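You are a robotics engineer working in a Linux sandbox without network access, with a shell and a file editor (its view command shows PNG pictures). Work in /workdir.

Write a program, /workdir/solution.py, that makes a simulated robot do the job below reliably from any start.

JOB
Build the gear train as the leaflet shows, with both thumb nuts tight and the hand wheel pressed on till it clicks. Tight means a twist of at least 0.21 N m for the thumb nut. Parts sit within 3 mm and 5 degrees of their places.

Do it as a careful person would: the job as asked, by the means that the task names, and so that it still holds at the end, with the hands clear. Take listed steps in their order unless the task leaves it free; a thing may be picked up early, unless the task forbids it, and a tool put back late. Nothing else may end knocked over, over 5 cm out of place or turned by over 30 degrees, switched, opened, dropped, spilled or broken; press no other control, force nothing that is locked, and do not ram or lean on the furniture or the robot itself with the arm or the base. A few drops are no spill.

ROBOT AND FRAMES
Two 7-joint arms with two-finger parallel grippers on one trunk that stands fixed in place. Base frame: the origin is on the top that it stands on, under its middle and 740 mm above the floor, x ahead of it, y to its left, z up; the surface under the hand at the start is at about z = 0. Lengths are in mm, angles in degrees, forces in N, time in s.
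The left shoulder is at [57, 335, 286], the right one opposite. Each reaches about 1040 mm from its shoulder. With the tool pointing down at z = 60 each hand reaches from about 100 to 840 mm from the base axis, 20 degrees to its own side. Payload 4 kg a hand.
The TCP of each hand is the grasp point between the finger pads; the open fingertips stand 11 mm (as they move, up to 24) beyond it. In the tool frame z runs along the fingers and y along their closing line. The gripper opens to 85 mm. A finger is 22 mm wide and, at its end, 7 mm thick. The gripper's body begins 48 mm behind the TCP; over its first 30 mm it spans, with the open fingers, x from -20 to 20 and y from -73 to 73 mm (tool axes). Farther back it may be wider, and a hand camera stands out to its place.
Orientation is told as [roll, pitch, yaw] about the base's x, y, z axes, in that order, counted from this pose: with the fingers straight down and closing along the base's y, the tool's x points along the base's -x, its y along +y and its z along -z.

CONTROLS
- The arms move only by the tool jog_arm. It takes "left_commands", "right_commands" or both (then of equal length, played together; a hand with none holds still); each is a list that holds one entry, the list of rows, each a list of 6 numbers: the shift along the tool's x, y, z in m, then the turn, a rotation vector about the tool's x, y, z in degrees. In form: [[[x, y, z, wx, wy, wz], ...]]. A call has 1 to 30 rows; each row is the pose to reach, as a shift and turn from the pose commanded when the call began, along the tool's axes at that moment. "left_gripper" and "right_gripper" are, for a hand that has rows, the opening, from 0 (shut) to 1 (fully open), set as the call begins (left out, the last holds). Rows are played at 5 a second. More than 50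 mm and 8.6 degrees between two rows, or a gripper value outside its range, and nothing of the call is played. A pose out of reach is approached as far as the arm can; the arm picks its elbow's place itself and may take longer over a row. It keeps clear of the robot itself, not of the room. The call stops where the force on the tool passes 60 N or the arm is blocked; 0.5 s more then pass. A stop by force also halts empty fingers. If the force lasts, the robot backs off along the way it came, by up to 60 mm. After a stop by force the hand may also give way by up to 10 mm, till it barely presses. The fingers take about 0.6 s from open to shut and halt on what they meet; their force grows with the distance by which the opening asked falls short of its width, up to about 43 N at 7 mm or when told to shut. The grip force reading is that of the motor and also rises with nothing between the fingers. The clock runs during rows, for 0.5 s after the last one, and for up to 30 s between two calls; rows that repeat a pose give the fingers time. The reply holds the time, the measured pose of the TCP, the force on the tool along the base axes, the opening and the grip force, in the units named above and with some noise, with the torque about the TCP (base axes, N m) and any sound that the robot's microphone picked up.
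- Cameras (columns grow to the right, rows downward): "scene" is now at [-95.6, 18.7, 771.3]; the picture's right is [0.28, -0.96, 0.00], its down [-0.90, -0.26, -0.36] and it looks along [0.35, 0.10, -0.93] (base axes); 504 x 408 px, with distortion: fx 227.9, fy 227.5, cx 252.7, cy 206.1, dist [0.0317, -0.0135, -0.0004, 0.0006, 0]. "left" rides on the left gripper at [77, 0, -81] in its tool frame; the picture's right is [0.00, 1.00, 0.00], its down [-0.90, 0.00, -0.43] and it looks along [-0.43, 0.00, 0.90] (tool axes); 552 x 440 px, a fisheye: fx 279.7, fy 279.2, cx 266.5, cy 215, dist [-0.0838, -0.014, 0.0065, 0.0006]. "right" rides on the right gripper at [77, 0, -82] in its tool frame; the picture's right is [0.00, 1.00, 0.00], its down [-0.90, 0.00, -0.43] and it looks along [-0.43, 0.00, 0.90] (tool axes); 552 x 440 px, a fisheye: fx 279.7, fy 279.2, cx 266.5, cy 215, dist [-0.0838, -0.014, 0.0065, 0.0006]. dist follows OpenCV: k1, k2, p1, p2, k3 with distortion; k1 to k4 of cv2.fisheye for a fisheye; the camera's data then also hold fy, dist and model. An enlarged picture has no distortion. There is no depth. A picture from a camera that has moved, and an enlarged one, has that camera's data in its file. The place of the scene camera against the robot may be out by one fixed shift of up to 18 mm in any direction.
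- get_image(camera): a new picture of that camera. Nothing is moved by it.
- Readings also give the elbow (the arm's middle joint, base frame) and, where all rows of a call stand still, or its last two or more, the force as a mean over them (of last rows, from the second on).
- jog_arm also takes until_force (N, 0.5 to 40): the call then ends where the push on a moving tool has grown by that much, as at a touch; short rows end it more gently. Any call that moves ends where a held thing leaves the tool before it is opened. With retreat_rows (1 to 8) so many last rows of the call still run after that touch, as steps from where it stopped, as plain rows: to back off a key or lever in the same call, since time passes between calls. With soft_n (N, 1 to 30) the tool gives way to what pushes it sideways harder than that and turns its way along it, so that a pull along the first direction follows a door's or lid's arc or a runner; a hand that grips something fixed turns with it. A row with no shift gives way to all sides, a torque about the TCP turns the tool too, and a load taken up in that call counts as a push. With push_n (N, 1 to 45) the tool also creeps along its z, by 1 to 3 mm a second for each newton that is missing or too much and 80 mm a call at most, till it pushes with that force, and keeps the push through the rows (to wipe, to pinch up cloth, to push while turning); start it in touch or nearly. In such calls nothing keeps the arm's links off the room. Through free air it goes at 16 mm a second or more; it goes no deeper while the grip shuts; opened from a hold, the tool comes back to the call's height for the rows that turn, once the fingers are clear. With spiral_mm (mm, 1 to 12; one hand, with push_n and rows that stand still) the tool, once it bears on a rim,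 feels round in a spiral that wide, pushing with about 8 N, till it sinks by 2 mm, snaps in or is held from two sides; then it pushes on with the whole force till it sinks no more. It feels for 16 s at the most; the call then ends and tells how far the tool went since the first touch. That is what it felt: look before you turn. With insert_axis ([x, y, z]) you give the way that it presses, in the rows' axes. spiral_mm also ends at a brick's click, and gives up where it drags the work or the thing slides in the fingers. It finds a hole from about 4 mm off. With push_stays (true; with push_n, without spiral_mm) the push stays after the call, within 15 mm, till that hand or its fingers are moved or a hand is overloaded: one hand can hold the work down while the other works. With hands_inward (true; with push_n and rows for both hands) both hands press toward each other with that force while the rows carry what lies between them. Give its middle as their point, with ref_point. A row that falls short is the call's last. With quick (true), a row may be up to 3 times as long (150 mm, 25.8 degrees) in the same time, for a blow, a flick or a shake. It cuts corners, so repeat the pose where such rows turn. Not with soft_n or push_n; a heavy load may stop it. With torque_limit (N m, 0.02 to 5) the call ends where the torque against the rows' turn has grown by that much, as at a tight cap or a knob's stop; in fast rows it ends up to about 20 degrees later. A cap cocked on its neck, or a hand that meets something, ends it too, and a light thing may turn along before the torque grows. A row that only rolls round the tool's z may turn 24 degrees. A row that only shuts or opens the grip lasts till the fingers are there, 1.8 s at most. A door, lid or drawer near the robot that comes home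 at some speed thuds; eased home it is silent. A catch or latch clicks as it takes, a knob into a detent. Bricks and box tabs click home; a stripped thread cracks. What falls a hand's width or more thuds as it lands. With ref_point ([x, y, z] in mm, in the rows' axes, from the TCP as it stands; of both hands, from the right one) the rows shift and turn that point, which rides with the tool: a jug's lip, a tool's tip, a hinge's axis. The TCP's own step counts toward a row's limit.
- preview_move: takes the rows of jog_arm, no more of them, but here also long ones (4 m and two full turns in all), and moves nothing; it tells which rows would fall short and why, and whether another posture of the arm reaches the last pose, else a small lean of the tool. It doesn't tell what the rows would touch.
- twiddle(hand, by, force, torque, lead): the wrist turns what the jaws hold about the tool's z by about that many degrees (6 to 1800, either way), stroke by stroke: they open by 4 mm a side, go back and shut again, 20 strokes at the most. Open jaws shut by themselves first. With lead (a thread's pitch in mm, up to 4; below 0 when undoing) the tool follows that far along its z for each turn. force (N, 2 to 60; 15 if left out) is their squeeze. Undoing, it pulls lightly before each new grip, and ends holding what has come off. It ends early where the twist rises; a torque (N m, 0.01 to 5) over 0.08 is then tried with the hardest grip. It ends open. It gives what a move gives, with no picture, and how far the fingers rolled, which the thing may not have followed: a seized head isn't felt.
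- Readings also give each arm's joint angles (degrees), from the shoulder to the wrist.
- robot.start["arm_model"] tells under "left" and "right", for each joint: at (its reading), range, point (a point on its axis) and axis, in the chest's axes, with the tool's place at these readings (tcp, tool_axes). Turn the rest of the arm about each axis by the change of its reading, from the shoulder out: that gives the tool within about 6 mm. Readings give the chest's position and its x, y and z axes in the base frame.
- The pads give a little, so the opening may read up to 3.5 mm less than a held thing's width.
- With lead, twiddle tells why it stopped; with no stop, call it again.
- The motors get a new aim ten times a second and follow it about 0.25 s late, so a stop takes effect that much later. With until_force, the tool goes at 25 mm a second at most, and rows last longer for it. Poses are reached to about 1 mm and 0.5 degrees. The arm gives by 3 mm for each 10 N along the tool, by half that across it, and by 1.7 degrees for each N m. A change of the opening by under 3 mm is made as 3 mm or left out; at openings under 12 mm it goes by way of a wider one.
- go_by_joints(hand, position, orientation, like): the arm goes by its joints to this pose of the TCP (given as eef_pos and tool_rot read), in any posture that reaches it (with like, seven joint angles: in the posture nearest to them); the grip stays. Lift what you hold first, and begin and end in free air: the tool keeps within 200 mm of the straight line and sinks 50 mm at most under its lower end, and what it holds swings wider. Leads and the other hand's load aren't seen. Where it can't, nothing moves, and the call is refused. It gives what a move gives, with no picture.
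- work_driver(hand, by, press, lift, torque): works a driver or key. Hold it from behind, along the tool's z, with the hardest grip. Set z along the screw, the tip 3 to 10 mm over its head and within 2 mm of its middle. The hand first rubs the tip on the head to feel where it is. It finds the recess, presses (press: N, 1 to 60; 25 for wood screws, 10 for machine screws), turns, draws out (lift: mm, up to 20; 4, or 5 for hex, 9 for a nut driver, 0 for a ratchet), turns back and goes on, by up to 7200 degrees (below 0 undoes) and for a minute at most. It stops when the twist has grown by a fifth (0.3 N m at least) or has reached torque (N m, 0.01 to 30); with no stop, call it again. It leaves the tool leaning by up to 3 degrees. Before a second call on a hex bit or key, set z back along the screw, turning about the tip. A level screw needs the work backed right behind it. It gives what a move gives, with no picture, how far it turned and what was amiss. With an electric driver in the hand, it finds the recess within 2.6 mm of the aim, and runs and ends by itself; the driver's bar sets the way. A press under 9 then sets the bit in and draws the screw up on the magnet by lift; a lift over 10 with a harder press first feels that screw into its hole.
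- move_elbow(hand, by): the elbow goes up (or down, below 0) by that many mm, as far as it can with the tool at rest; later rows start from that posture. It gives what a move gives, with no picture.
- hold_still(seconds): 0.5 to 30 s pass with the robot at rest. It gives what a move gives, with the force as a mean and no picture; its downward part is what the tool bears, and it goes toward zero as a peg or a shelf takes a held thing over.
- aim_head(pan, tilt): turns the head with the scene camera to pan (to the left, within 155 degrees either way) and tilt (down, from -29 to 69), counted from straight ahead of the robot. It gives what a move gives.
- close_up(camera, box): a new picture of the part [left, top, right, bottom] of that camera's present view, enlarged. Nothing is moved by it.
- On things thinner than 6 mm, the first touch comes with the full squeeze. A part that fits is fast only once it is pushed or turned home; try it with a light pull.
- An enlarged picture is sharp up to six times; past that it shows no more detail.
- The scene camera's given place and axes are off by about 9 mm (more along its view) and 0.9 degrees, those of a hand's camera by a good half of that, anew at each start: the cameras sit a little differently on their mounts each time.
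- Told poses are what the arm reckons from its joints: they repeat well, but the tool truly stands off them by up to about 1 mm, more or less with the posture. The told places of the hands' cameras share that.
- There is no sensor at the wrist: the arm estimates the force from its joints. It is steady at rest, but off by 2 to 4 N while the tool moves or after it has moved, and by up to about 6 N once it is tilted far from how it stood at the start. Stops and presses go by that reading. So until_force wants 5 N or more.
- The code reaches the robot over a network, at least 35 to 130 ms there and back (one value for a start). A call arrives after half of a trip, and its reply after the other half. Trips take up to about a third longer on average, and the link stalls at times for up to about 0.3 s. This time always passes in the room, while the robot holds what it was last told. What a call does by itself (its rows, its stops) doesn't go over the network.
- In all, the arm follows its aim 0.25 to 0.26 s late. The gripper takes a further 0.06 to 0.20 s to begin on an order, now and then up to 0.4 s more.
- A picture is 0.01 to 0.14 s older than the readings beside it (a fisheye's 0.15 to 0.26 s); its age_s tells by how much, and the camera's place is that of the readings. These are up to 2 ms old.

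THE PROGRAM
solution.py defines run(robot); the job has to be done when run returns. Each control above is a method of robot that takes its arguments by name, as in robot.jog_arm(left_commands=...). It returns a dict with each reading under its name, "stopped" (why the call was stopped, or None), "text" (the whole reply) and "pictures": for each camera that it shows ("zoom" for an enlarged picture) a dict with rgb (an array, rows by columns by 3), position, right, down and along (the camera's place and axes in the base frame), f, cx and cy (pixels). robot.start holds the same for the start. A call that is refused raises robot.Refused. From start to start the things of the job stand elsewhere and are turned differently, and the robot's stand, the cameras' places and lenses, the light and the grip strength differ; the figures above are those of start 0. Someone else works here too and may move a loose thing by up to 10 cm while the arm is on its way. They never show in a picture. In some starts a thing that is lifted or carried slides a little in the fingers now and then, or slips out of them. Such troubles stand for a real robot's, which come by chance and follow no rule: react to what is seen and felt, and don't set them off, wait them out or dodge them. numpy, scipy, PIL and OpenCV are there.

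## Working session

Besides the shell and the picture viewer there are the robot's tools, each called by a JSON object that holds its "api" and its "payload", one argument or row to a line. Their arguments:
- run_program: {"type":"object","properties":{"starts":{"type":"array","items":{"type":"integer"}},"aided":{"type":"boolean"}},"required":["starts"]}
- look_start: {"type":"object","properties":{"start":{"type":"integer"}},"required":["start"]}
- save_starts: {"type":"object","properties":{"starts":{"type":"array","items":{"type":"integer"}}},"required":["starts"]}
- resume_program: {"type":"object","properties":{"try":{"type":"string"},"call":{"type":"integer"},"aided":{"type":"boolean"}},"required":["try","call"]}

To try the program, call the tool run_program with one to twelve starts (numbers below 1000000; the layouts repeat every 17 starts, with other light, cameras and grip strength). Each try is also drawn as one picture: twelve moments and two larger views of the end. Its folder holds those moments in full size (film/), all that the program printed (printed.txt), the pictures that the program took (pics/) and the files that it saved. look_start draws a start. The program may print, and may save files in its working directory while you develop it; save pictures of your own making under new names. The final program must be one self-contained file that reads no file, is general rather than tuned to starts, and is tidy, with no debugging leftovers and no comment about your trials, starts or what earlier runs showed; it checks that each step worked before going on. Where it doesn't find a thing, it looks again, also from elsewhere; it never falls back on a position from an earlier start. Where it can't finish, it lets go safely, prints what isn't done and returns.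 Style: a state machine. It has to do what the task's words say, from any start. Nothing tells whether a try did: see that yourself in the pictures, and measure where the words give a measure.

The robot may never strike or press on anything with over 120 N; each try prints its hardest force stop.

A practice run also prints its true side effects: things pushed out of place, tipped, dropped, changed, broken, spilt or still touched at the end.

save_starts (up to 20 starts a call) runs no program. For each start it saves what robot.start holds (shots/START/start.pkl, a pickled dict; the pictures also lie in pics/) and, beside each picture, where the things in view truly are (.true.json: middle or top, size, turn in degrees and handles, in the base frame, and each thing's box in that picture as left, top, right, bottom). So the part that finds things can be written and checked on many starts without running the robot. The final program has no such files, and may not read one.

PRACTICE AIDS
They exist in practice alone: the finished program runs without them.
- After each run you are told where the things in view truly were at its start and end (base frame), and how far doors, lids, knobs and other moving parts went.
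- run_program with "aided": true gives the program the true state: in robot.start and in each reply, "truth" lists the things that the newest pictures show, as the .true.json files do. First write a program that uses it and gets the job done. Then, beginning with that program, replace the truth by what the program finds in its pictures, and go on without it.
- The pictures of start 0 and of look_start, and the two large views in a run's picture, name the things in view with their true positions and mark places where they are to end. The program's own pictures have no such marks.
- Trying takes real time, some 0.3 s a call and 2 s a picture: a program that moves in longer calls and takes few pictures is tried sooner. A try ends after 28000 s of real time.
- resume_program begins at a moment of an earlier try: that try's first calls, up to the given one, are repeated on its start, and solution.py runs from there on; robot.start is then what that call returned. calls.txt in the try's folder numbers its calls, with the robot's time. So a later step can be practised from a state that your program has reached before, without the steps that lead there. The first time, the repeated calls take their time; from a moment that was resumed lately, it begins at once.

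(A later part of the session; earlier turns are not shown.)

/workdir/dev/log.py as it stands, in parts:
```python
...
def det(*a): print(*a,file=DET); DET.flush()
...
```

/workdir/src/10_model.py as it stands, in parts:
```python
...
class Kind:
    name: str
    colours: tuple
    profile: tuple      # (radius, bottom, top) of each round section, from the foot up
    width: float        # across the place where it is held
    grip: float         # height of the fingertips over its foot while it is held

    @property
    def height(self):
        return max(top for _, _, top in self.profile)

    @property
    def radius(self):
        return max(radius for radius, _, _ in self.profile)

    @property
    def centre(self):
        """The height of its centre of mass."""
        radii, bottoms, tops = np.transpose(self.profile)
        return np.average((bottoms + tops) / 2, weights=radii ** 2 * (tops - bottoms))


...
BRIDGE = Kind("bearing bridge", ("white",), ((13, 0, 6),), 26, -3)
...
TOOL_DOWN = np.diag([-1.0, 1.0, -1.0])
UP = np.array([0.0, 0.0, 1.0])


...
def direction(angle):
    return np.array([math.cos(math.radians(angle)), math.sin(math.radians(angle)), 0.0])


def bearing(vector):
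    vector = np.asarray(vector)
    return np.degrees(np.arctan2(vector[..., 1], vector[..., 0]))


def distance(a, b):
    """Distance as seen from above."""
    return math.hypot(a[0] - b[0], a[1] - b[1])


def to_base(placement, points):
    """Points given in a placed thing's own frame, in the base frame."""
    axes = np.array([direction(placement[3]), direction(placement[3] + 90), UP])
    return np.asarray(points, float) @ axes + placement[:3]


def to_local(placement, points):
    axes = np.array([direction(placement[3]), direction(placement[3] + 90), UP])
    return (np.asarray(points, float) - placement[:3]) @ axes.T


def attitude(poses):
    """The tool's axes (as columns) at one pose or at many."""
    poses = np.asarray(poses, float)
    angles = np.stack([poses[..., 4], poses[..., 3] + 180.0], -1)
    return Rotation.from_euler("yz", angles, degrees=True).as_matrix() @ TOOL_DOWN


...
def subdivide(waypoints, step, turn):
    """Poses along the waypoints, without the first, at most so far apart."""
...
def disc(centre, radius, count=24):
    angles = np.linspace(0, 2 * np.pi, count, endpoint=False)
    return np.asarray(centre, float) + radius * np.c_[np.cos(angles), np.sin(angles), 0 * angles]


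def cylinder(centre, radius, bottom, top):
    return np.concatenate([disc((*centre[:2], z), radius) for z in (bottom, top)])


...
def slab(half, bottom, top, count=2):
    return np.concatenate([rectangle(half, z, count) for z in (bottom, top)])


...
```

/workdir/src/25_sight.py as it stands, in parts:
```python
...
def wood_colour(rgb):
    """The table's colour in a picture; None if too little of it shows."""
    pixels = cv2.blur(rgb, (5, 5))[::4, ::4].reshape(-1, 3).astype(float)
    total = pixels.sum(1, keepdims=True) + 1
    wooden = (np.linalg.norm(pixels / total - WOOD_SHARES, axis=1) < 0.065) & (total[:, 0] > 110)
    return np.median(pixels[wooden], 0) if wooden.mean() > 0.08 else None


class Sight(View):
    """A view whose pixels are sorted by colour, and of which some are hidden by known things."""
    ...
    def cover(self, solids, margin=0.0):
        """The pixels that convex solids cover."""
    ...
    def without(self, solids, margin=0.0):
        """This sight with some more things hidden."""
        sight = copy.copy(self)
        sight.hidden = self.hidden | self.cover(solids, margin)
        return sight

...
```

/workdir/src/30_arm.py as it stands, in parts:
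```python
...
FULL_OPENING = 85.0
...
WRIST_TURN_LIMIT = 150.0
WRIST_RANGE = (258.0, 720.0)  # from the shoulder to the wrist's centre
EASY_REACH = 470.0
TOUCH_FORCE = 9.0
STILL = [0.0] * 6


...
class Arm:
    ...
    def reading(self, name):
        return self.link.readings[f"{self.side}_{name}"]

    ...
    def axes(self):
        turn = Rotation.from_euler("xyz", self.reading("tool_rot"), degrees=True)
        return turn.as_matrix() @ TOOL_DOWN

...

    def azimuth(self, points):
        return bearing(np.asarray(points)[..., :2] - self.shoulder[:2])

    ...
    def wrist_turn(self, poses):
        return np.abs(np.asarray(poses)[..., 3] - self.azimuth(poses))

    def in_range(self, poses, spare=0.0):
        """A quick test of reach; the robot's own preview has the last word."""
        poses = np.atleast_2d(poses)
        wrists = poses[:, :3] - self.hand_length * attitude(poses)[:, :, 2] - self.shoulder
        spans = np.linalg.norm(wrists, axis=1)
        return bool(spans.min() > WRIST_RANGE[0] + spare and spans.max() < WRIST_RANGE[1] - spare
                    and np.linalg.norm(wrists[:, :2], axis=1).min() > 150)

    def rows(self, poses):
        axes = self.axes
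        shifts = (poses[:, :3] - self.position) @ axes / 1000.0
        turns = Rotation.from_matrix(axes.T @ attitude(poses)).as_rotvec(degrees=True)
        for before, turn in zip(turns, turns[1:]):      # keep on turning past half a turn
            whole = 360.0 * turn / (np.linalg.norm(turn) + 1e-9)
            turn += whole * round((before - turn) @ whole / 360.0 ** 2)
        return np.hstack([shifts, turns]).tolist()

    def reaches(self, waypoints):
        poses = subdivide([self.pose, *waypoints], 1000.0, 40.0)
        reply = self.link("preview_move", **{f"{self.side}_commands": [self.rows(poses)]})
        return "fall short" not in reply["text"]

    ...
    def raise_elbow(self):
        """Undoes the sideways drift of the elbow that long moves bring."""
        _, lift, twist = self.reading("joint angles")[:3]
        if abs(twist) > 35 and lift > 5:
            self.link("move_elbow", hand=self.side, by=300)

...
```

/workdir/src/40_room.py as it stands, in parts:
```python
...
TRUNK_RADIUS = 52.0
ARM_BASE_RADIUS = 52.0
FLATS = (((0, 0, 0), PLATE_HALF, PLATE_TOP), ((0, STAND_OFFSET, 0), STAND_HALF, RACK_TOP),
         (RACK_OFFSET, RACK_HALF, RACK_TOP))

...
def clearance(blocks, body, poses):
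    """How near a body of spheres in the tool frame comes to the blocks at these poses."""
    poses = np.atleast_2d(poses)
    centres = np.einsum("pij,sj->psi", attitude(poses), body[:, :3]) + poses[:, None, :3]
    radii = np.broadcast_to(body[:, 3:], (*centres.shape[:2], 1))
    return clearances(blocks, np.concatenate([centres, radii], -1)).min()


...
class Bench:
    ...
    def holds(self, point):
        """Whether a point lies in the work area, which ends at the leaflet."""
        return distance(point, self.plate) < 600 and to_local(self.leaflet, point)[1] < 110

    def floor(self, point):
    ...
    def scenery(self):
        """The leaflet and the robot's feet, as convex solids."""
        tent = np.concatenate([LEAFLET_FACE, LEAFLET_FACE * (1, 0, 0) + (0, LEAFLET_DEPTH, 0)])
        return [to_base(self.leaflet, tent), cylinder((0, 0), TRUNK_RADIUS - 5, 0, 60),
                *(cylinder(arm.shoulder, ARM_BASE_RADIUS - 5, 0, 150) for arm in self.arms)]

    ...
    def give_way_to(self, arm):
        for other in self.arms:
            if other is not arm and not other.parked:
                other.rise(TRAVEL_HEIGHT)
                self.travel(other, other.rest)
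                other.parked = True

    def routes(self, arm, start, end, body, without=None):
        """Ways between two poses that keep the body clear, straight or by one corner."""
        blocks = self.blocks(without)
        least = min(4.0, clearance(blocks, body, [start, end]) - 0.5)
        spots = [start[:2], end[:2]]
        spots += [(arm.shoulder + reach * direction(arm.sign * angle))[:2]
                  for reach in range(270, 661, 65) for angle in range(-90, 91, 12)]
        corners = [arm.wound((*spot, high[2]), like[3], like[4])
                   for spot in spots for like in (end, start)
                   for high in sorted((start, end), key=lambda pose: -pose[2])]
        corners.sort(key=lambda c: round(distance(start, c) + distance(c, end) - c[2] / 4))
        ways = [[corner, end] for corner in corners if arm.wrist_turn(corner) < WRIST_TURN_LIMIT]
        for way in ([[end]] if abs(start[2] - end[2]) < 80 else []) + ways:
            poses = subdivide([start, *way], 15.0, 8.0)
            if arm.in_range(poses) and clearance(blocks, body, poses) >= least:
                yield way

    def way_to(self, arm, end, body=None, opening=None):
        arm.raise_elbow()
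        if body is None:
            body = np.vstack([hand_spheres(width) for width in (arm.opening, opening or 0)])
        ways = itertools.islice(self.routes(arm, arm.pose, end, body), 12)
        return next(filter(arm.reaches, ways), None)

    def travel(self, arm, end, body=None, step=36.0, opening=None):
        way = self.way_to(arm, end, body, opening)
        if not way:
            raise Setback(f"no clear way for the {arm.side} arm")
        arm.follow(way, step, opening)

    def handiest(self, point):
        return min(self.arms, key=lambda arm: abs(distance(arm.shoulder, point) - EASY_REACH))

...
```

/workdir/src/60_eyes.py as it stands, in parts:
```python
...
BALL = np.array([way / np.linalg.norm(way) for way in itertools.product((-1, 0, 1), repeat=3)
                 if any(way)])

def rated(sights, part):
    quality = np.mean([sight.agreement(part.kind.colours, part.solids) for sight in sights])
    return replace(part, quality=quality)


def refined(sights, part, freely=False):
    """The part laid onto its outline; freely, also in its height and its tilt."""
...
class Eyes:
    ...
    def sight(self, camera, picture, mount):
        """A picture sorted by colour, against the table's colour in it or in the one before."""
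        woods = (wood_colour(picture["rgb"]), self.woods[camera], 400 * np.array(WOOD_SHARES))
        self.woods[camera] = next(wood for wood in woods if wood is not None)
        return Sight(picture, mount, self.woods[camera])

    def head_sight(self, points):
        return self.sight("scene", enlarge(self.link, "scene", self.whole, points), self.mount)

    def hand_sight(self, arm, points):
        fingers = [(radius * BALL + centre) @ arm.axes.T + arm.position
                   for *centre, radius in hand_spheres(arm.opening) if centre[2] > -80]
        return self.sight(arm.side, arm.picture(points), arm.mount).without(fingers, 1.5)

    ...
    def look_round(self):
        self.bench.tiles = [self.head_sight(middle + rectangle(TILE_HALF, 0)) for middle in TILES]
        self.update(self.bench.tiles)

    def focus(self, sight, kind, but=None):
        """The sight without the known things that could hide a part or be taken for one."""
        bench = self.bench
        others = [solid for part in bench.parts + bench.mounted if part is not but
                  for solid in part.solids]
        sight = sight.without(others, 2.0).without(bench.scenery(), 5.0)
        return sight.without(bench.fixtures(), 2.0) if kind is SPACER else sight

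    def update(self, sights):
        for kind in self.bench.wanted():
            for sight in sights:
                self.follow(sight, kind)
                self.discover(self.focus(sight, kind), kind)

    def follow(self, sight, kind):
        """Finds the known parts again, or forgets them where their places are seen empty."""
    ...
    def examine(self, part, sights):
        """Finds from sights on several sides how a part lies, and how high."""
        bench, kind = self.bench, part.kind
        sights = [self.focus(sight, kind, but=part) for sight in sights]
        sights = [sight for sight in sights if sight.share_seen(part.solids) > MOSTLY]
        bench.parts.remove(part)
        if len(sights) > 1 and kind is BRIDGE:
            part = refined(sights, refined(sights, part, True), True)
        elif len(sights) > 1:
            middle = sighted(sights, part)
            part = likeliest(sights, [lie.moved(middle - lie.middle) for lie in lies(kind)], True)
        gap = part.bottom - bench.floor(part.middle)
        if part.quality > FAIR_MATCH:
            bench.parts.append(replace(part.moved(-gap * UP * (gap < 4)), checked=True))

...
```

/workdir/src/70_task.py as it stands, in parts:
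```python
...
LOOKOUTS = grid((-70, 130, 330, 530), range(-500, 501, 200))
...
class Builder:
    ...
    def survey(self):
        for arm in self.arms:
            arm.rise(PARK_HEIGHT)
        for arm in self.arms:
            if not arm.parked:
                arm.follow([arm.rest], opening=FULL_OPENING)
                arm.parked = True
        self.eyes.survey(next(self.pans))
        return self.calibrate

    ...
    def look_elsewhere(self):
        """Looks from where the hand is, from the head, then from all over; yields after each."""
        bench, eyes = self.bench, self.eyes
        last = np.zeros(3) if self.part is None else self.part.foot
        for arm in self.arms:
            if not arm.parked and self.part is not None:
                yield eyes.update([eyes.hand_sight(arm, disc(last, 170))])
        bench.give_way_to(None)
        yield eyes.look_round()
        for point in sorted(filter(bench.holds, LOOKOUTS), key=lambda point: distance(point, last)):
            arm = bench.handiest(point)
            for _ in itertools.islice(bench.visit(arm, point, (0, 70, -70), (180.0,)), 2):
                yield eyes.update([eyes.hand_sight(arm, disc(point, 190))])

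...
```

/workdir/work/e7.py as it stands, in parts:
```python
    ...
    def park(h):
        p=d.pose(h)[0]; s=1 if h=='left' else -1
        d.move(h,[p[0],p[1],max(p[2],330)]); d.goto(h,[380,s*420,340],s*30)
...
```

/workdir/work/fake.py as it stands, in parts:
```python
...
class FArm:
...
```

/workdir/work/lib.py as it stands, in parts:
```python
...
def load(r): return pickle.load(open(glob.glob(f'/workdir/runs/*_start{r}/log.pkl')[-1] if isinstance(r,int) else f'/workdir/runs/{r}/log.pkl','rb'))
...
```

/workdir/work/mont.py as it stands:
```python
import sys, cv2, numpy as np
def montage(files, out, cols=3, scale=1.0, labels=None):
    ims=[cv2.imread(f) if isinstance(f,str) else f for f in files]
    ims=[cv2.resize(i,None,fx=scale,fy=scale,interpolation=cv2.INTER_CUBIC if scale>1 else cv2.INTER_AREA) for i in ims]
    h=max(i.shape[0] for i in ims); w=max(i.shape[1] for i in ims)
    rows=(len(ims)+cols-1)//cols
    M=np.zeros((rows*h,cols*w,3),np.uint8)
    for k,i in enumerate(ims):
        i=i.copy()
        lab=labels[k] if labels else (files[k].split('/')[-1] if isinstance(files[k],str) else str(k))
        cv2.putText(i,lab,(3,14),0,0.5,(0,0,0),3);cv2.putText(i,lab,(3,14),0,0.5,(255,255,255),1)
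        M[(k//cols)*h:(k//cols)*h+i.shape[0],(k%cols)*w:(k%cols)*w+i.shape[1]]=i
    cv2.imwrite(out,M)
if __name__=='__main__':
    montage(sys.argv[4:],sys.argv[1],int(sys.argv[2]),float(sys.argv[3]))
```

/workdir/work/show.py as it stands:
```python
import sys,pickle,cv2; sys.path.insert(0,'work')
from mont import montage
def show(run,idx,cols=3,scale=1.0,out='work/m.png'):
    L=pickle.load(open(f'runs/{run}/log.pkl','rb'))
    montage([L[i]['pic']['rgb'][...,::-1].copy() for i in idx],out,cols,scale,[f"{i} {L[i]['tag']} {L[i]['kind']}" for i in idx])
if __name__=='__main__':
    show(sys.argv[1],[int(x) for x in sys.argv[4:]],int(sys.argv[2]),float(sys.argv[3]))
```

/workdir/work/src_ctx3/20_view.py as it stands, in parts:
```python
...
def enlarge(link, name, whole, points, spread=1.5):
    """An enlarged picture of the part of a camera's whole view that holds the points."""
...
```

```bash
cd /workdir; python3 - <<'E'
import sys; sys.path.insert(0,'work')
from lib import *
for n in range(17):
    s=pickle.load(open(f'shots/{n}/start.pkl','rb'))
    print(n,[(round(distance(s[a+'_eef_pos'],(60,330*g))),round(bearing(np.array(s[a+'_eef_pos'])-(60,330*g,0))),round(s[a+'_eef_pos'][2]),np.round(s[a+'_joint angles'][:3]).tolist()) for a,g in(('left',1),('right',-1))])
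E
python3 work/show.py 017_start105 3 0.55 43 44 45 46 47 48
```

```text
0 [(413, -8, 318, [-30.0, 23.0, -55.0]), (424, 42, 353, [43.0, 15.0, 2.0])]
1 [(390, -4, 343, [-46.0, 28.0, -79.0]), (416, 41, 331, [33.0, 15.0, -11.0])]
2 [(435, 8, 280, [29.0, 24.0, 56.0]), (427, 42, 324, [36.0, 17.0, -9.0])]
3 [(373, 23, 283, [20.0, 14.0, 54.0]), (469, 48, 374, [47.0, 22.0, -1.0])]
4 [(523, -40, 376, [40.0, 30.0, 0.0]), (471, -37, 271, [-26.0, 24.0, 17.0])]
5 [(579, -33, 289, [27.0, 40.0, -14.0]), (412, -13, 328, [32.0, 22.0, 66.0])]
6 [(541, -43, 376, [42.0, 33.0, -0.0]), (398, -32, 375, [-8.0, 12.0, 32.0])]
7 [(353, 4, 305, [116.0, -44.0, 74.0]), (480, 34, 284, [24.0, 26.0, -17.0])]
8 [(381, -2, 344, [127.0, -44.0, 74.0]), (424, 42, 306, [36.0, 17.0, -8.0])]
9 [(391, -3, 347, [-47.0, 38.0, -93.0]), (424, 42, 293, [36.0, 17.0, -8.0])]
10 [(409, 11, 292, [30.0, 20.0, 57.0]), (434, 44, 322, [40.0, 17.0, -5.0])]
11 [(379, 23, 326, [1.0, 10.0, 28.0]), (448, 45, 335, [46.0, 19.0, 2.0])]
12 [(333, 9, 298, [106.0, -39.0, 74.0]), (473, 48, 272, [48.0, 24.0, -0.0])]
13 [(380, -2, 344, [-51.0, 28.0, -82.0]), (457, 31, 299, [12.0, 24.0, -30.0])]
14 [(397, 17, 330, [24.0, 16.0, 56.0]), (466, 47, 309, [47.0, 22.0, 0.0])]
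15 [(382, -2, 348, [-50.0, 29.0, -84.0]), (455, 31, 291, [9.0, 24.0, -33.0])]
16 [(377, 23, 370, [19.0, 11.0, 52.0]), (480, 49, 291, [49.0, 24.0, 0.0])]
```

View /workdir/work/m.png

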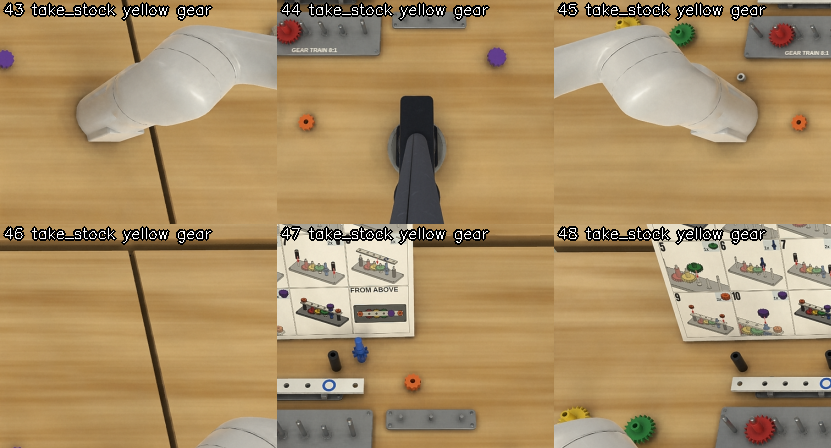

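```bash
cd /workdir; grep -n "go_by_joints" -B8 -A8 runs/015_start54/solution.py 2>/dev/null | head -70 || ls runs/015_start54; ls runs/015_start54; grep -h "go_by_joints" runs/015*/detail.txt | head -20
```

```text
426-    def raise_elbow(self):
427-        """Undoes the sideways drift of the elbow that long moves bring."""
428-        _, lift, twist = self.reading("joint angles")[:3]
429-        if abs(twist) > 35 and lift > 10:
430-            self.link("move_elbow", hand=self.side, by=300)
431-
432-    def relax(self):
433-        """Takes the plain posture in the resting place."""
434:        self.link("go_by_joints", hand=self.side, position=self.reading("eef_pos"),
435-                  orientation=self.reading("tool_rot"), like=RESTING_JOINTS)
436-        self.parked = True
437-
438-    def set_opening(self, opening):
439-        self.jog([STILL] * 4, opening)
440-
441-    def look(self, points):
442-        """An enlarged view of the points from the hand's camera."""
--
1167-        return r
1168-    if control in('close_up','get_image'):
1169-        for n,p in r['pictures'].items():
1170-            LOG.append(dict(state=st,tag=CUR.get('tag'),cam=k['camera'],pic=p,truth=r.get('truth'),read={a:v for a,v in self.readings.items() if a not in('pictures','truth','text')},step=len(STEPS)-len(b.steps),grip=b.grip and dict(width=b.grip.width,foot=b.grip.foot.copy(),lean=b.grip.lean,sense=b.grip.sense),kind=b.part.kind.name if b.part else None))
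1171-        CUR['n']=CUR.get('n',0)+1
1172-        return r
1173-    CUR['n']=CUR.get('n',0)+1
1174-    side='left' if 'left_commands' in k else 'right' if 'right_commands' in k else k.get('hand')
1175:    if control in('move_elbow','go_by_joints'): det('  ',control,np.array(r[side+'_joint angles']),r['stopped'] or '')
1176-    elif side:
1177-        arm=[a for a in b.arms if a.side==side][0]; s=''
1178-        if b.part is not None and r.get('truth'):
1179-            c=[t for t in r['truth'] if t['name']==b.part.kind.name]
1180-            if c:
1181-                t=min(c,key=lambda t:np.linalg.norm(np.array(t['centre'])-arm.position)); v=arm.axes.T@(np.array(t['centre'])-arm.position)
1182-                s=f"| {t['centre']} rel {v} tilt {t['tilt']} z {t['foot_top_z']}"
1183-                if b.grip is not None and st in('carry','grasp','set_down','seat','align') and arm.opening<b.part.kind.width+4:
calls.txt
detail.txt
film
film.png
log.pkl
pics
printed.txt
solution.py
   go_by_joints [-55.8   0.9  25.2  99.6  -0.5  79.5   1. ] 
   go_by_joints [ -1.   -1.   79.5 100.7   1.3  79.3   0.5] 
   go_by_joints [-69.3   1.3  11.5  99.6  -0.3  79.2   1.2] 
   go_by_joints [-70.8   1.5   9.1  99.3   0.1  79.3  -0.1] 
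   go_by_joints [-67.3   1.6  13.4  99.3  -0.6  79.7   0.9] 
   go_by_joints [-63.8   0.9  16.6  99.5  -0.1  79.4   0.6] 
   go_by_joints [-31.1   0.   49.6 100.4   0.3  79.4   0.6] 
   go_by_joints [-70.8   0.9   9.5  99.3   0.1  79.6   0.2] 
   go_by_joints [-69.8   1.3  10.8  99.4  -0.2  79.5   1.1] 
   go_by_joints [-48.1   0.5  32.7 100.   -0.2  79.4   0.7] 
   go_by_joints [ 11.4  -1.9  91.8 100.4   1.7  79.5   0.4] 
   go_by_joints [-54.2   0.9  26.7  99.5  -0.4  79.6   1.1] 
   go_by_joints [-68.5   1.   12.3  99.4  -0.4  79.4   0.7] 
   go_by_joints [-68.9   1.   11.7  99.4  -0.2  79.5   0.4] 
   go_by_joints [-66.8   1.2  13.8  99.3  -0.3  79.8   0.9] 
   go_by_joints [-68.7   0.9  11.8  99.7   0.   79.2   0.4] 
   go_by_joints [-68.5   0.9  11.7  99.5   0.2  79.5   0.2] 
   go_by_joints [  1.7  -1.4  82.3 100.8   1.5  79.4   0.2] 
   go_by_joints [-68.1   1.   12.6  99.5  -0.1  79.6   0.7] 
   go_by_joints [-64.5   1.4  16.2  99.   -0.4  80.2   0.8] 
```

```bash
cd /workdir; cp -r src work/src_ctx4; python3 - <<'E'
import re
def sub(f,a,b):
    s=open(f).read(); assert s.count(a)==1,(f,a,s.count(a)); open(f,'w').write(s.replace(a,b))
f='src/30_arm.py'
sub(f,'''EASY_REACH = 470.0
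''','''EASY_REACH = 470.0
UPPER_ARM, FOREARM = 421.0, 314.0
RESTING_JOINTS = [-80.0, 8.0, 0.0, 92.0, 0.0, 80.0, 0.0]
''')
sub(f,'''        """A quick test of reach; the robot's own preview has the last word."""
        poses = np.atleast_2d(poses)
        wrists = poses[:, :3] - self.hand_length * attitude(poses)[:, :, 2] - self.shoulder
        spans = np.linalg.norm(wrists, axis=1)
        return bool(spans.min() > WRIST_RANGE[0] + spare and spans.max() < WRIST_RANGE[1] - spare
                    and np.linalg.norm(wrists[:, :2], axis=1).min() > 150)

    def rows(self, poses):''','''        """A quick test of reach; the robot's own preview has the last word.

        The upper arm must never stand upright, since the shoulder may flip over there.
        """
        poses = np.atleast_2d(poses)
        wrists = poses[:, :3] - self.hand_length * attitude(poses)[:, :, 2] - self.shoulder
        spans = np.linalg.norm(wrists, axis=1)
        return bool(spans.min() > WRIST_RANGE[0] + spare and spans.max() < WRIST_RANGE[1] - spare
                    and np.linalg.norm(wrists[:, :2], axis=1).min() > 150
                    and np.linalg.norm(wrists - UPPER_ARM * UP, axis=1).min() > FOREARM + 18)

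    def swing(self, start, end):
        """Waypoints from one pose to another, on an arc round the shoulder."""
        first, last = ([distance(pose, self.shoulder), self.azimuth(pose), *pose[2:]]
                       for pose in (start, end))
        arc = np.linspace(first, last, 2 + int(abs(last[1] - first[1]) / 25))[1:]
        return [np.array([*(self.shoulder + reach * direction(azimuth))[:2], *rest])
                for reach, azimuth, *rest in arc]

    def rows(self, poses):''')
sub(f,'''        poses = subdivide([self.pose, *waypoints], 1000.0, 40.0)
        reply''','''        poses = subdivide([self.pose, *waypoints], 1000.0, 40.0)
        poses = poses[::-math.ceil(len(poses) / 30)][::-1]
        reply''')
sub(f,'''    def set_opening(self, opening):''','''    def park(self, way):
        """Goes to the resting place, where there is room to set a flipped shoulder right."""
        self.follow(way, opening=FULL_OPENING)
        if self.reading("joint angles")[1] < 0:
            self.link("go_by_joints", hand=self.side, position=self.reading("eef_pos"),
                      orientation=self.reading("tool_rot"), like=RESTING_JOINTS)
        self.raise_elbow()
        self.parked = True

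    def set_opening(self, opening):''')
sub(f,'''    def azimuth(self, points):''','''    @property
    def solids(self):
        """The links and the hand, as convex solids."""
        wrist = self.position - self.hand_length * self.axes[:, 2]
        joints = (self.shoulder * (1, 1, 0), self.shoulder, self.reading("elbow"), wrist,
                  self.position)
        return [np.concatenate([end + radius * BALL for end in ends])
                for radius, *ends in zip((50, 75, 60, 75), joints, joints[1:])]

    def azimuth(self, points):''')
f='src/60_eyes.py'
s=open(f).read()
ball=s[s.index('BALL = '):s.index('\n\n\ndef rated')]
sub(f,ball+'\n','')
sub('src/10_model.py','UP = np.array([0.0, 0.0, 1.0])\n','UP = np.array([0.0, 0.0, 1.0])\n'+ball+'\n')
f='src/40_room.py'
sub(f,'''                self.travel(other, other.rest)
                other.parked = True
''','''                other.park(self.way_to(other, other.rest, opening=FULL_OPENING, needed=True))
''')
E
python3 - <<'E'
import sys; sys.path.insert(0,'/workdir/work')
from lib import *
L=load(105)
class A: pass
ims=[]
from fake import FArm
for i in (43,45,44,48):
    e=L[i]; s=Sight(e['pic'],np.zeros(6),wood_colour(e['pic']['rgb'])); im=e['pic']['rgb'][...,::-1].copy()
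    for side in('left','right'):
        a=FArm(side); a.e=e; a.hand_length=309.5
        for so in Arm.solids.fget(a):
            cv2.drawContours(im,cv2.findContours(np.uint8(s.cover([so])),cv2.RETR_LIST,cv2.CHAIN_APPROX_NONE)[0],-1,(255,0,0),1)
    ims.append(cv2.resize(im,(500,404)))
cv2.imwrite('/workdir/work/m.png',np.vstack([np.hstack(ims[:2]),np.hstack(ims[2:])]))
E
```

```text
(no output)
```

View /workdir/work/m.png

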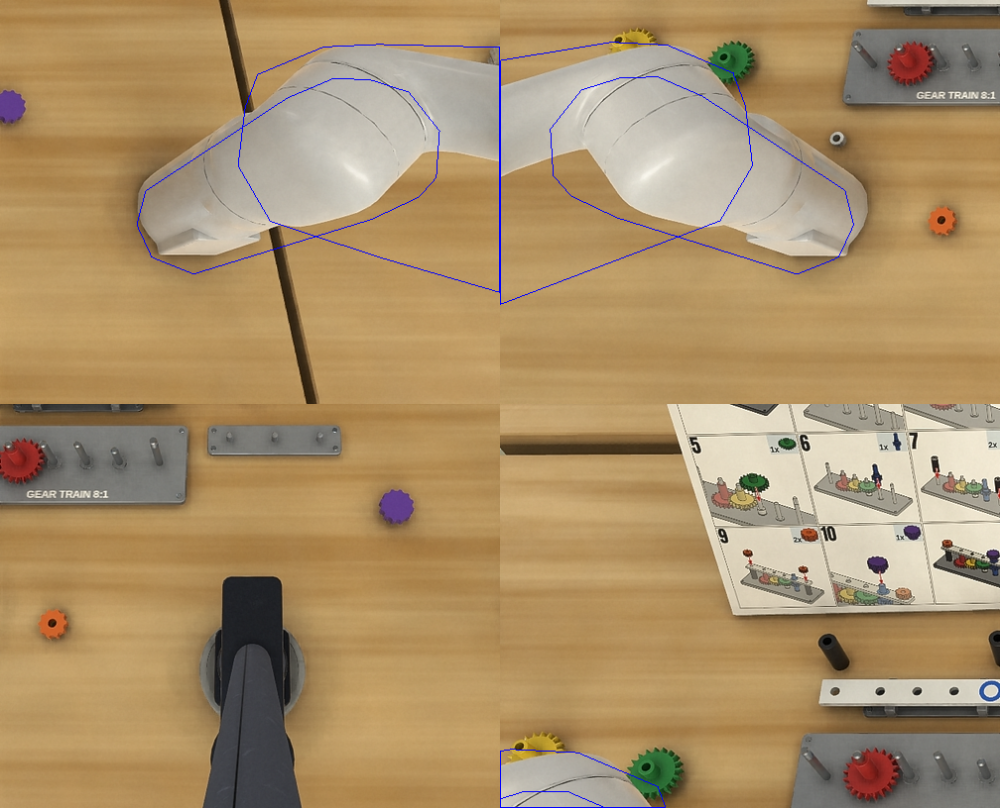

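```bash
cd /workdir; python3 work/show.py 017_start105 3 0.6 32 33 34 35 40 42
```

```text
(no output)
```

View /workdir/work/m.png

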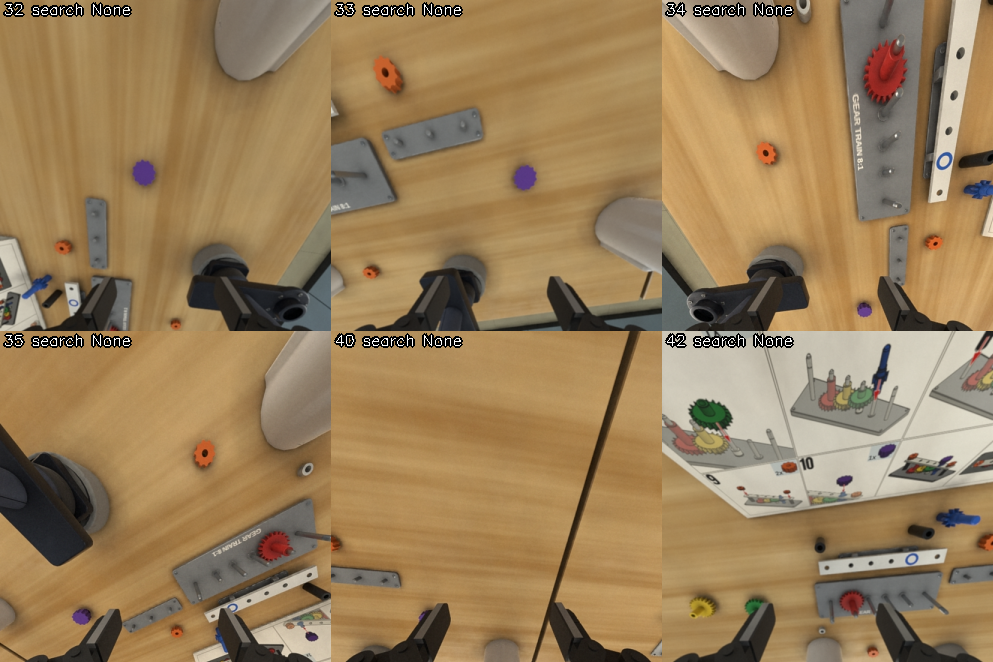

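```bash
cd /workdir; python3 - <<'E'
def sub(f,a,b):
    s=open(f).read(); assert s.count(a)==1,(f,a,s.count(a)); open(f,'w').write(s.replace(a,b))
f='src/30_arm.py'
sub(f,'''    def park(self, way):
        """Goes to the resting place, where there is room to set a flipped shoulder right."""
        self.follow(way, opening=FULL_OPENING)
''','''    def park(self):
        """At the resting place there is room to set a flipped shoulder right."""
''')
sub(f,'''        spans = np.linalg.norm(wrists, axis=1)
        return bool(spans.min() > WRIST_RANGE[0] + spare and spans.max() < WRIST_RANGE[1] - spare
                    and np.linalg.norm(wrists[:, :2], axis=1).min() > 150
                    and np.linalg.norm(wrists - UPPER_ARM * UP, axis=1).min() > FOREARM + 18)
''','''        spans = np.linalg.norm(wrists, axis=1)
        return np.min([spans - WRIST_RANGE[0], WRIST_RANGE[1] - spans,
                       np.linalg.norm(wrists[:, :2], axis=1) - 150,
                       np.linalg.norm(wrists - UPPER_ARM * UP, axis=1) - FOREARM - 20]) > spare
''')
sub(f,'zip((50, 75, 60, 75), joints','zip((50, 65, 55, 75), joints')
f='src/40_room.py'
sub(f,'''                other.park(self.way_to(other, other.rest, opening=FULL_OPENING, needed=True))
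''','''                self.travel(other, other.rest, opening=FULL_OPENING)
                other.park()
''')
sub(f,'''        """Ways between two poses that keep the body clear, straight or by one corner."""''',
'''        """Ways between two poses that keep the body clear, in one swing or by one corner."""''')
sub(f,'''        ways = [[corner, end] for corner in corners if arm.wrist_turn(corner) < WRIST_TURN_LIMIT]
        for way in ([[end]] if abs(start[2] - end[2]) < 80 else []) + ways:
            poses = subdivide([start, *way], 15.0, 8.0)
            if arm.in_range(poses) and clearance(blocks, body, poses) >= least:
                yield way
''','''        direct = [arm.swing(start, end)] if abs(start[2] - end[2]) < 80 else []
        cornered = (arm.swing(start, corner) + arm.swing(corner, end) for corner in corners
                    if arm.wrist_turn(corner) < WRIST_TURN_LIMIT)
        for way in itertools.chain(direct, cornered):
            poses = subdivide([start, *way], 15.0, 8.0)
            if arm.in_range(poses, spare=-6) and clearance(blocks, body, poses) >= least:
                yield way
''')
sub(f,'''        return distance(point, self.plate) < 600 and to_local(self.leaflet, point)[1] < 110
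''','''        return (distance(point, self.plate) < 600 and point[0] > -130
                and to_local(self.leaflet, point)[1] < 110)
''')
sub(f,'''        return [to_base(self.leaflet, tent), cylinder((0, 0), TRUNK_RADIUS - 5, 0, 60),
''','''        return [to_base(self.leaflet, tent), cylinder((0, 0), TRUNK_RADIUS - 5, 0, 60), BRACKET,
''')
sub(f,'''ARM_BASE_RADIUS = 52.0
''','''ARM_BASE_RADIUS = 52.0
BRACKET = slab((80, 22), 70, 150) - (25, 0, 0)     # on the trunk, for the head's pole
''')
f='src/60_eyes.py'
sub(f,'''        return self.sight("scene", enlarge(self.link, "scene", self.whole, points), self.mount)
''','''        sight = self.sight("scene", enlarge(self.link, "scene", self.whole, points), self.mount)
        return sight.without([solid for arm in self.bench.arms for solid in arm.solids])
''')
sub(f,'''    def focus(self, sight''','''    def blind_spots(self):
        """The places on the table that the robot's own shoulders and trunk hide from the head."""
        eye = self.whole.position
        hiders = [arm.shoulder + 50 * UP for arm in self.bench.arms] + [BRACKET.max(0) * (1, 0, 1)]
        return [eye + (hider - eye) * eye[2] / (eye[2] - hider[2]) for hider in hiders]

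    def focus(self, sight''')
sub(f,'''        if len(sights) > 1 and kind is BRIDGE:
            part = refined(sights, refined(sights, part, True), True)
        elif len(sights) > 1:
''','''        if not sights:
            return
        if len(sights) == 1:
            part = refined(sights, part)
        elif kind is BRIDGE:
            part = refined(sights, refined(sights, part, True), True)
        else:
''')
f='src/70_task.py'
sub(f,'''                arm.follow([arm.rest], opening=FULL_OPENING)
                arm.parked = True
''','''                arm.follow(arm.swing(arm.pose, arm.rest), opening=FULL_OPENING)
                arm.park()
''')
sub(f,'''        last = np.zeros(3) if self.part is None else self.part.foot
        for arm in self.arms:
            if not arm.parked and self.part is not None:
                yield eyes.update([eyes.hand_sight(arm, disc(last, 170))])
        bench.give_way_to(None)
        yield eyes.look_round()
        for point in sorted(filter(bench.holds, LOOKOUTS), key=lambda point: distance(point, last)):
            arm = bench.handiest(point)
''','''        last = [] if self.part is None else [self.part.foot * (1, 1, 0)]
        for arm, point in itertools.product(self.arms, last):
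            if not arm.parked:
                yield eyes.update([eyes.hand_sight(arm, disc(point, 170))])
        bench.give_way_to(None)
        yield eyes.look_round()
        likely = last + sorted(eyes.blind_spots(), key=lambda point: distance(point, bench.plate))
        others = sorted(LOOKOUTS, key=lambda point: distance(point, [*last, bench.plate][0]))
        for point in filter(bench.holds, likely + others):
            arm = bench.handiest(point)
''')
E
cat >> dev/log.py <<'E'
_park=Arm.park
def _p(self):
    _park(self); det('   parked',self.side,np.array(self.reading('joint angles')))
Arm.park=_p
E
./mk.sh log
```

```text
1789 solution.py
```

{"api": "run_program", "payload": {
  "starts": [122,120,121,126,130,132],
  "aided": true
}}

```text
start 122: the program ran to its end; ended at 1277 s after 637 calls; force stops 0; side effects: none; picture: runs/018_start122/film.png
truly, at the start (base frame, mm): red gear middle [330.0, 368.0, 20.0], turned -55.0 degrees; yellow gear middle [243.0, 577.0, 20.0], turned -163.0 degrees; green gear middle [227.0, 460.0, 15.0], turned -154.0 degrees; short spacer middle [138.0, 327.0, 5.0], turned -103.0 degrees; blue pinion middle [373.0, 96.0, 32.0], turned -89.0 degrees; long pillar middle [354.0, 305.0, 21.0], turned -85.0 degrees; long pillar middle [357.0, 140.0, 21.0], turned -163.0 degrees; bearing bridge middle [310.0, 200.0, 19.0], turned -90.0 degrees; thumb nut middle [48.0, 201.0, 8.0], turned -26.0 degrees; thumb nut middle [322.0, 5.0, 8.0], turned -163.0 degrees; hand wheel middle [171.0, -153.0, 11.0], turned -86.0 degrees; leaflet middle [510.0, 215.0, 133.0], turned -89.0 degrees
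truly, at the end (base frame, mm): red gear middle [225.0, 254.0, 32.0], turned -35.0 degrees; yellow gear middle [225.0, 218.0, 32.0], turned 85.0 degrees; green gear middle [225.0, 182.0, 37.0], turned 100.0 degrees; short spacer middle [225.0, 182.0, 17.0], turned 46.0 degrees; blue pinion middle [225.0, 146.0, 44.0], turned -58.0 degrees; long pillar middle [226.0, 298.0, 31.0], turned -175.0 degrees; long pillar middle [225.0, 102.0, 31.0], turned 114.0 degrees; bearing bridge middle [225.0, 201.0, 56.0], turned -90.0 degrees; thumb nut middle [225.0, 298.0, 66.0], turned -145.0 degrees; thumb nut middle [225.0, 102.0, 66.0], turned -114.0 degrees; hand wheel middle [225.0, 146.0, 78.0], turned -101.0 degrees; stepper driver middle [104.0, -770.0, 16.0], turned -90.0 degrees; stepper driver middle [156.0, -795.0, 16.0], turned 90.0 degrees; fan bridge middle [222.0, -805.0, 24.0], turned -90.0 degrees; stepper driver middle [104.0, -820.0, 16.0], turned 90.0 degrees; stepper driver middle [156.0, -845.0, 16.0], turned -90.0 degrees
truly, parts that move: cordless heat gun power switch turns from -12 (shut) to 12 (open) degrees: -12 at the start, -12 to -12 on the way, -12 at the end
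search yellow gear [([242.0, 577.0, 0.0], 0)]
hand wheel: the left arm fell short
search hand wheel [([283.0, 157.0, 0.0], 0)]
examine hand wheel []
hand wheel: it is nowhere to be seen
search hand wheel []
Not done: hand wheel
calls 527 cpu 27

start 120: the program ran to its end; ended at 1031 s after 424 calls; force stops 0; side effects: none; picture: runs/018_start120/film.png
truly, at the start (base frame, mm): red gear middle [496.0, 290.0, 20.0], turned -148.0 degrees; yellow gear middle [187.0, 225.0, 20.0], turned 69.0 degrees; green gear middle [424.0, 358.0, 15.0], turned 123.0 degrees; short spacer middle [582.0, 302.0, 5.0], turned 52.0 degrees; blue pinion middle [376.0, -7.0, 32.0], turned -30.0 degrees; long pillar middle [167.0, -178.0, 21.0], turned 56.0 degrees; long pillar middle [135.0, 141.0, 21.0], turned -15.0 degrees; bearing bridge middle [361.0, 64.0, 19.0], turned -135.0 degrees; thumb nut middle [217.0, -140.0, 8.0], turned 106.0 degrees; thumb nut middle [42.0, 65.0, 8.0], turned -146.0 degrees; hand wheel middle [262.0, -93.0, 11.0], turned -70.0 degrees; leaflet middle [504.0, -63.0, 133.0], turned -135.0 degrees
truly, at the end (base frame, mm): red gear middle [339.0, 162.0, 32.0], turned -102.0 degrees; yellow gear middle [314.0, 137.0, 32.0], turned 51.0 degrees; green gear middle [288.0, 111.0, 37.0], turned 177.0 degrees; short spacer middle [288.0, 111.0, 17.0], turned 124.0 degrees; blue pinion middle [262.0, 86.0, 44.0], turned 14.0 degrees; long pillar middle [231.0, 54.0, 31.0], turned -4.0 degrees; long pillar middle [370.0, 193.0, 31.0], turned -45.0 degrees; bearing bridge middle [301.0, 124.0, 56.0], turned -135.0 degrees; thumb nut middle [231.0, 54.0, 66.0], turned 71.0 degrees; thumb nut middle [370.0, 193.0, 66.0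], turned 178.0 degrees; hand wheel middle [262.0, 86.0, 77.0], turned -115.0 degrees; filament spool middle [283.0, -735.0, 33.0], turned 45.0 degrees
truly, parts that move: cordless heat gun power switch turns from -12 (shut) to 12 (open) degrees: -12 at the start, -12 to -12 on the way, -12 at the end
calls 357 cpu 17

start 121: the program ran to its end; ended at 1395 s after 682 calls; force stops 0; side effects: none; picture: runs/018_start121/film.png
truly, at the start (base frame, mm): red gear middle [514.0, 227.0, 20.0], turned -25.0 degrees; yellow gear middle [401.0, 408.0, 20.0], turned -168.0 degrees; green gear middle [157.0, 196.0, 15.0], turned -157.0 degrees; short spacer middle [314.0, 354.0, 5.0], turned 136.0 degrees; blue pinion middle [245.0, 154.0, 32.0], turned 101.0 degrees; long pillar middle [89.0, -19.0, 21.0], turned -178.0 degrees; long pillar middle [113.0, 118.0, 21.0], turned 18.0 degrees; bearing bridge middle [325.0, 28.0, 19.0], turned -135.0 degrees; thumb nut middle [212.0, -99.0, 8.0], turned 50.0 degrees; thumb nut middle [308.0, -58.0, 8.0], turned -179.0 degrees; hand wheel middle [171.0, -191.0, 11.0], turned 143.0 degrees; leaflet middle [465.0, -104.0, 133.0], turned -133.0 degrees
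truly, at the end (base frame, mm): red gear middle [303.0, 127.0, 32.0], turned 30.0 degrees; yellow gear middle [278.0, 101.0, 32.0], turned 37.0 degrees; green gear middle [253.0, 76.0, 37.0], turned 172.0 degrees; short spacer middle [252.0, 76.0, 17.0], turned 7.0 degrees; blue pinion middle [227.0, 50.0, 44.0], turned 62.0 degrees; long pillar middle [196.0, 19.0, 31.0], turned 87.0 degrees; long pillar middle [334.0, 158.0, 31.0], turned -24.0 degrees; bearing bridge middle [266.0, 89.0, 56.0], turned -135.0 degrees; thumb nut middle [196.0, 19.0, 66.0], turned -4.0 degrees; thumb nut middle [334.0, 158.0, 66.0], turned 104.0 degrees; hand wheel middle [227.0, 50.0, 77.0], turned 52.0 degrees; filament spool middle [247.0, -771.0, 33.0], turned 45.0 degrees; build plate middle [439.0, -623.0, 20.0], turned 45.0 degrees
truly, parts that move: cordless heat gun power switch turns from -12 (shut) to 12 (open) degrees: -12 at the start, -12 to -12 on the way, -12 at the end
search long pillar [([240.0, 658.0, 9.0], 90)]
examine long pillar []
search long pillar [([-9.0, -324.0, 9.0], 90), ([89.0, -395.0, 9.0], 90)]
examine long pillar [([89.0, -395.0, 9.0], 90)]
examine long pillar []
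search long pillar [([89.0, -19.0, -0.0], 0), ([-21.0, -423.0, 9.0], 90), ([109.0, -444.0, 9.0], 90)]
SLIDE long pillar carry [  9.5 -69.8 111.9] 90
long pillar: the right arm was stopped in row 5 (right hand): the held thing left the tool
examine long pillar [([109.0, -444.0, 9.0], 90), ([104.0, 109.0, 10.0], 91)]
righting long pillar right -12
examine long pillar []
search long pillar [([144.0, 94.0, 9.0], 90)]
examine long pillar [([104.0, 109.0, 9.0], 90)]
righting long pillar right -12
search long pillar [([145.0, 93.0, 9.0], 90)]
examine long pillar [([104.0, 109.0, 10.0], 92)]
righting long pillar right -12
search long pillar [([145.0, 94.0, 9.0], 90)]
examine long pillar [([144.0, 94.0, 10.0], 91)]
righting long pillar right -36
SLIDE long pillar grasp [0. 0. 0.] 90
SLIDE long pillar carry [ 0.5  0.2 -0.7] 32
examine long pillar [([161.0, 153.0, 0.0], 0)]
search hand wheel [([83.0, -193.0, -0.0], 0)]
calls 564 cpu 33

start 126: the program ran to its end; ended at 929 s after 395 calls; force stops 0; side effects: none; picture: runs/018_start126/film.png
truly, at the start (base frame, mm): red gear middle [462.0, 255.0, 20.0], turned -41.0 degrees; yellow gear middle [167.0, 189.0, 20.0], turned -60.0 degrees; green gear middle [321.0, 301.0, 15.0], turned -167.0 degrees; short spacer middle [576.0, 302.0, 5.0], turned -73.0 degrees; blue pinion middle [2.0, -109.0, 32.0], turned -71.0 degrees; long pillar middle [227.0, -84.0, 21.0], turned 13.0 degrees; long pillar middle [381.0, 2.0, 21.0], turned -177.0 degrees; bearing bridge middle [361.0, 64.0, 19.0], turned -135.0 degrees; thumb nut middle [233.0, 228.0, 8.0], turned -50.0 degrees; thumb nut middle [111.0, 112.0, 8.0], turned -78.0 degrees; hand wheel middle [209.0, -179.0, 11.0], turned -114.0 degrees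; leaflet middle [508.0, -68.0, 133.0], turned -134.0 degrees
truly, at the end (base frame, mm): red gear middle [339.0, 162.0, 32.0], turned 22.0 degrees; yellow gear middle [314.0, 136.0, 32.0], turned -89.0 degrees; green gear middle [288.0, 111.0, 37.0], turned -119.0 degrees; short spacer middle [288.0, 111.0, 17.0], turned -4.0 degrees; blue pinion middle [262.0, 85.0, 44.0], turned -149.0 degrees; long pillar middle [231.0, 54.0, 31.0], turned -48.0 degrees; long pillar middle [370.0, 193.0, 31.0], turned 68.0 degrees; bearing bridge middle [301.0, 123.0, 56.0], turned -135.0 degrees; thumb nut middle [370.0, 193.0, 66.0], turned -69.0 degrees; thumb nut middle [231.0, 54.0, 66.0], turned -127.0 degrees; hand wheel middle [262.0, 85.0, 77.0], turned -174.0 degrees; filament spool middle [283.0, -735.0, 33.0], turned 45.0 degrees
truly, parts that move: cordless heat gun power switch turns from -12 (shut) to 12 (open) degrees: -12 at the start, -12 to -12 on the way, -12 at the end
calls 334 cpu 17

start 130: the program ran to its end; ended at 983 s after 398 calls; force stops 0; side effects: none; picture: runs/018_start130/film.png
truly, at the start (base frame, mm): red gear middle [122.0, 182.0, 20.0], turned 4.0 degrees; yellow gear middle [198.0, 262.0, 20.0], turned -30.0 degrees; green gear middle [313.0, 367.0, 15.0], turned -124.0 degrees; short spacer middle [400.0, 30.0, 5.0], turned 129.0 degrees; blue pinion middle [43.0, -180.0, 32.0], turned -162.0 degrees; long pillar middle [258.0, 217.0, 21.0], turned -69.0 degrees; long pillar middle [184.0, -25.0, 27.0], turned -92.0 degrees; bearing bridge middle [361.0, 64.0, 19.0], turned -135.0 degrees; thumb nut middle [365.0, -15.0, 8.0], turned -70.0 degrees; thumb nut middle [263.0, -201.0, 8.0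], turned 24.0 degrees; hand wheel middle [98.0, 98.0, 11.0], turned -178.0 degrees; leaflet middle [514.0, -68.0, 133.0], turned -134.0 degrees; cordless heat gun power switch middle [694.0, -314.0, 195.0], turned to -12.0 degrees (shut -12.0, open 12.0)
truly, at the end (base frame, mm): red gear middle [339.0, 162.0, 32.0], turned -26.0 degrees; yellow gear middle [314.0, 136.0, 32.0], turned -65.0 degrees; green gear middle [288.0, 111.0, 37.0], turned -95.0 degrees; short spacer middle [288.0, 111.0, 17.0], turned 69.0 degrees; blue pinion middle [263.0, 85.0, 44.0], turned -164.0 degrees; long pillar middle [369.0, 193.0, 31.0], turned -101.0 degrees; long pillar middle [231.0, 55.0, 31.0], turned -76.0 degrees; bearing bridge middle [301.0, 124.0, 56.0], turned -135.0 degrees; thumb nut middle [370.0, 193.0, 66.0], turned -133.0 degrees; thumb nut middle [231.0, 54.0, 66.0], turned 16.0 degrees; hand wheel middle [263.0, 85.0, 77.0], turned 137.0 degrees; filament spool middle [283.0, -735.0, 33.0], turned 45.0 degrees
truly, parts that move: cordless heat gun power switch turns from -12 (shut) to 12 (open) degrees: -12 at the start, -12 to -12 on the way, -12 at the end
calls 337 cpu 16

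start 132: the program ran to its end; ended at 987 s after 404 calls; force stops 0; side effects: none; picture: runs/018_start132/film.png
truly, at the start (base frame, mm): red gear middle [413.0, 397.0, 20.0], turned -112.0 degrees; yellow gear middle [524.0, 175.0, 20.0], turned -134.0 degrees; green gear middle [425.0, 261.0, 15.0], turned 136.0 degrees; short spacer middle [497.0, 238.0, 5.0], turned -7.0 degrees; blue pinion middle [107.0, -203.0, 32.0], turned -163.0 degrees; long pillar middle [267.0, -60.0, 21.0], turned 31.0 degrees; long pillar middle [144.0, -152.0, 21.0], turned -119.0 degrees; bearing bridge middle [361.0, 64.0, 19.0], turned -135.0 degrees; thumb nut middle [226.0, -97.0, 8.0], turned -119.0 degrees; thumb nut middle [123.0, 34.0, 8.0], turned -50.0 degrees; hand wheel middle [195.0, 163.0, 11.0], turned -32.0 degrees; leaflet middle [417.0, -105.0, 133.0], turned -137.0 degrees; cordless heat gun power switch middle [694.0, -314.0, 195.0], turned to -12.0 degrees (shut -12.0, open 12.0)
truly, at the end (base frame, mm): red gear middle [338.0, 162.0, 32.0], turned -82.0 degrees; yellow gear middle [314.0, 136.0, 32.0], turned -58.0 degrees; green gear middle [288.0, 111.0, 37.0], turned -146.0 degrees; short spacer middle [288.0, 111.0, 17.0], turned 54.0 degrees; blue pinion middle [262.0, 85.0, 44.0], turned 121.0 degrees; long pillar middle [369.0, 193.0, 31.0], turned 165.0 degrees; long pillar middle [231.0, 54.0, 31.0], turned -178.0 degrees; bearing bridge middle [301.0, 124.0, 56.0], turned -135.0 degrees; thumb nut middle [370.0, 193.0, 66.0], turned 137.0 degrees; thumb nut middle [231.0, 54.0, 66.0], turned -82.0 degrees; hand wheel middle [262.0, 85.0, 77.0], turned -61.0 degrees; filament spool middle [283.0, -735.0,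 33.0], turned 45.0 degrees
truly, parts that move: cordless heat gun power switch turns from -12 (shut) to 12 (open) degrees: -12 at the start, -12 to -12 on the way, -12 at the end
examine green gear [([424.0, 261.0, 0.0], 0)]
SLIDE green gear align [-0.7  0.5 -1.9] 0
search thumb nut [([125.0, 33.0, -0.0], 0)]
SLIDE thumb nut carry [ 0.3  0.1 -4.3] 1
calls 341 cpu 17
```

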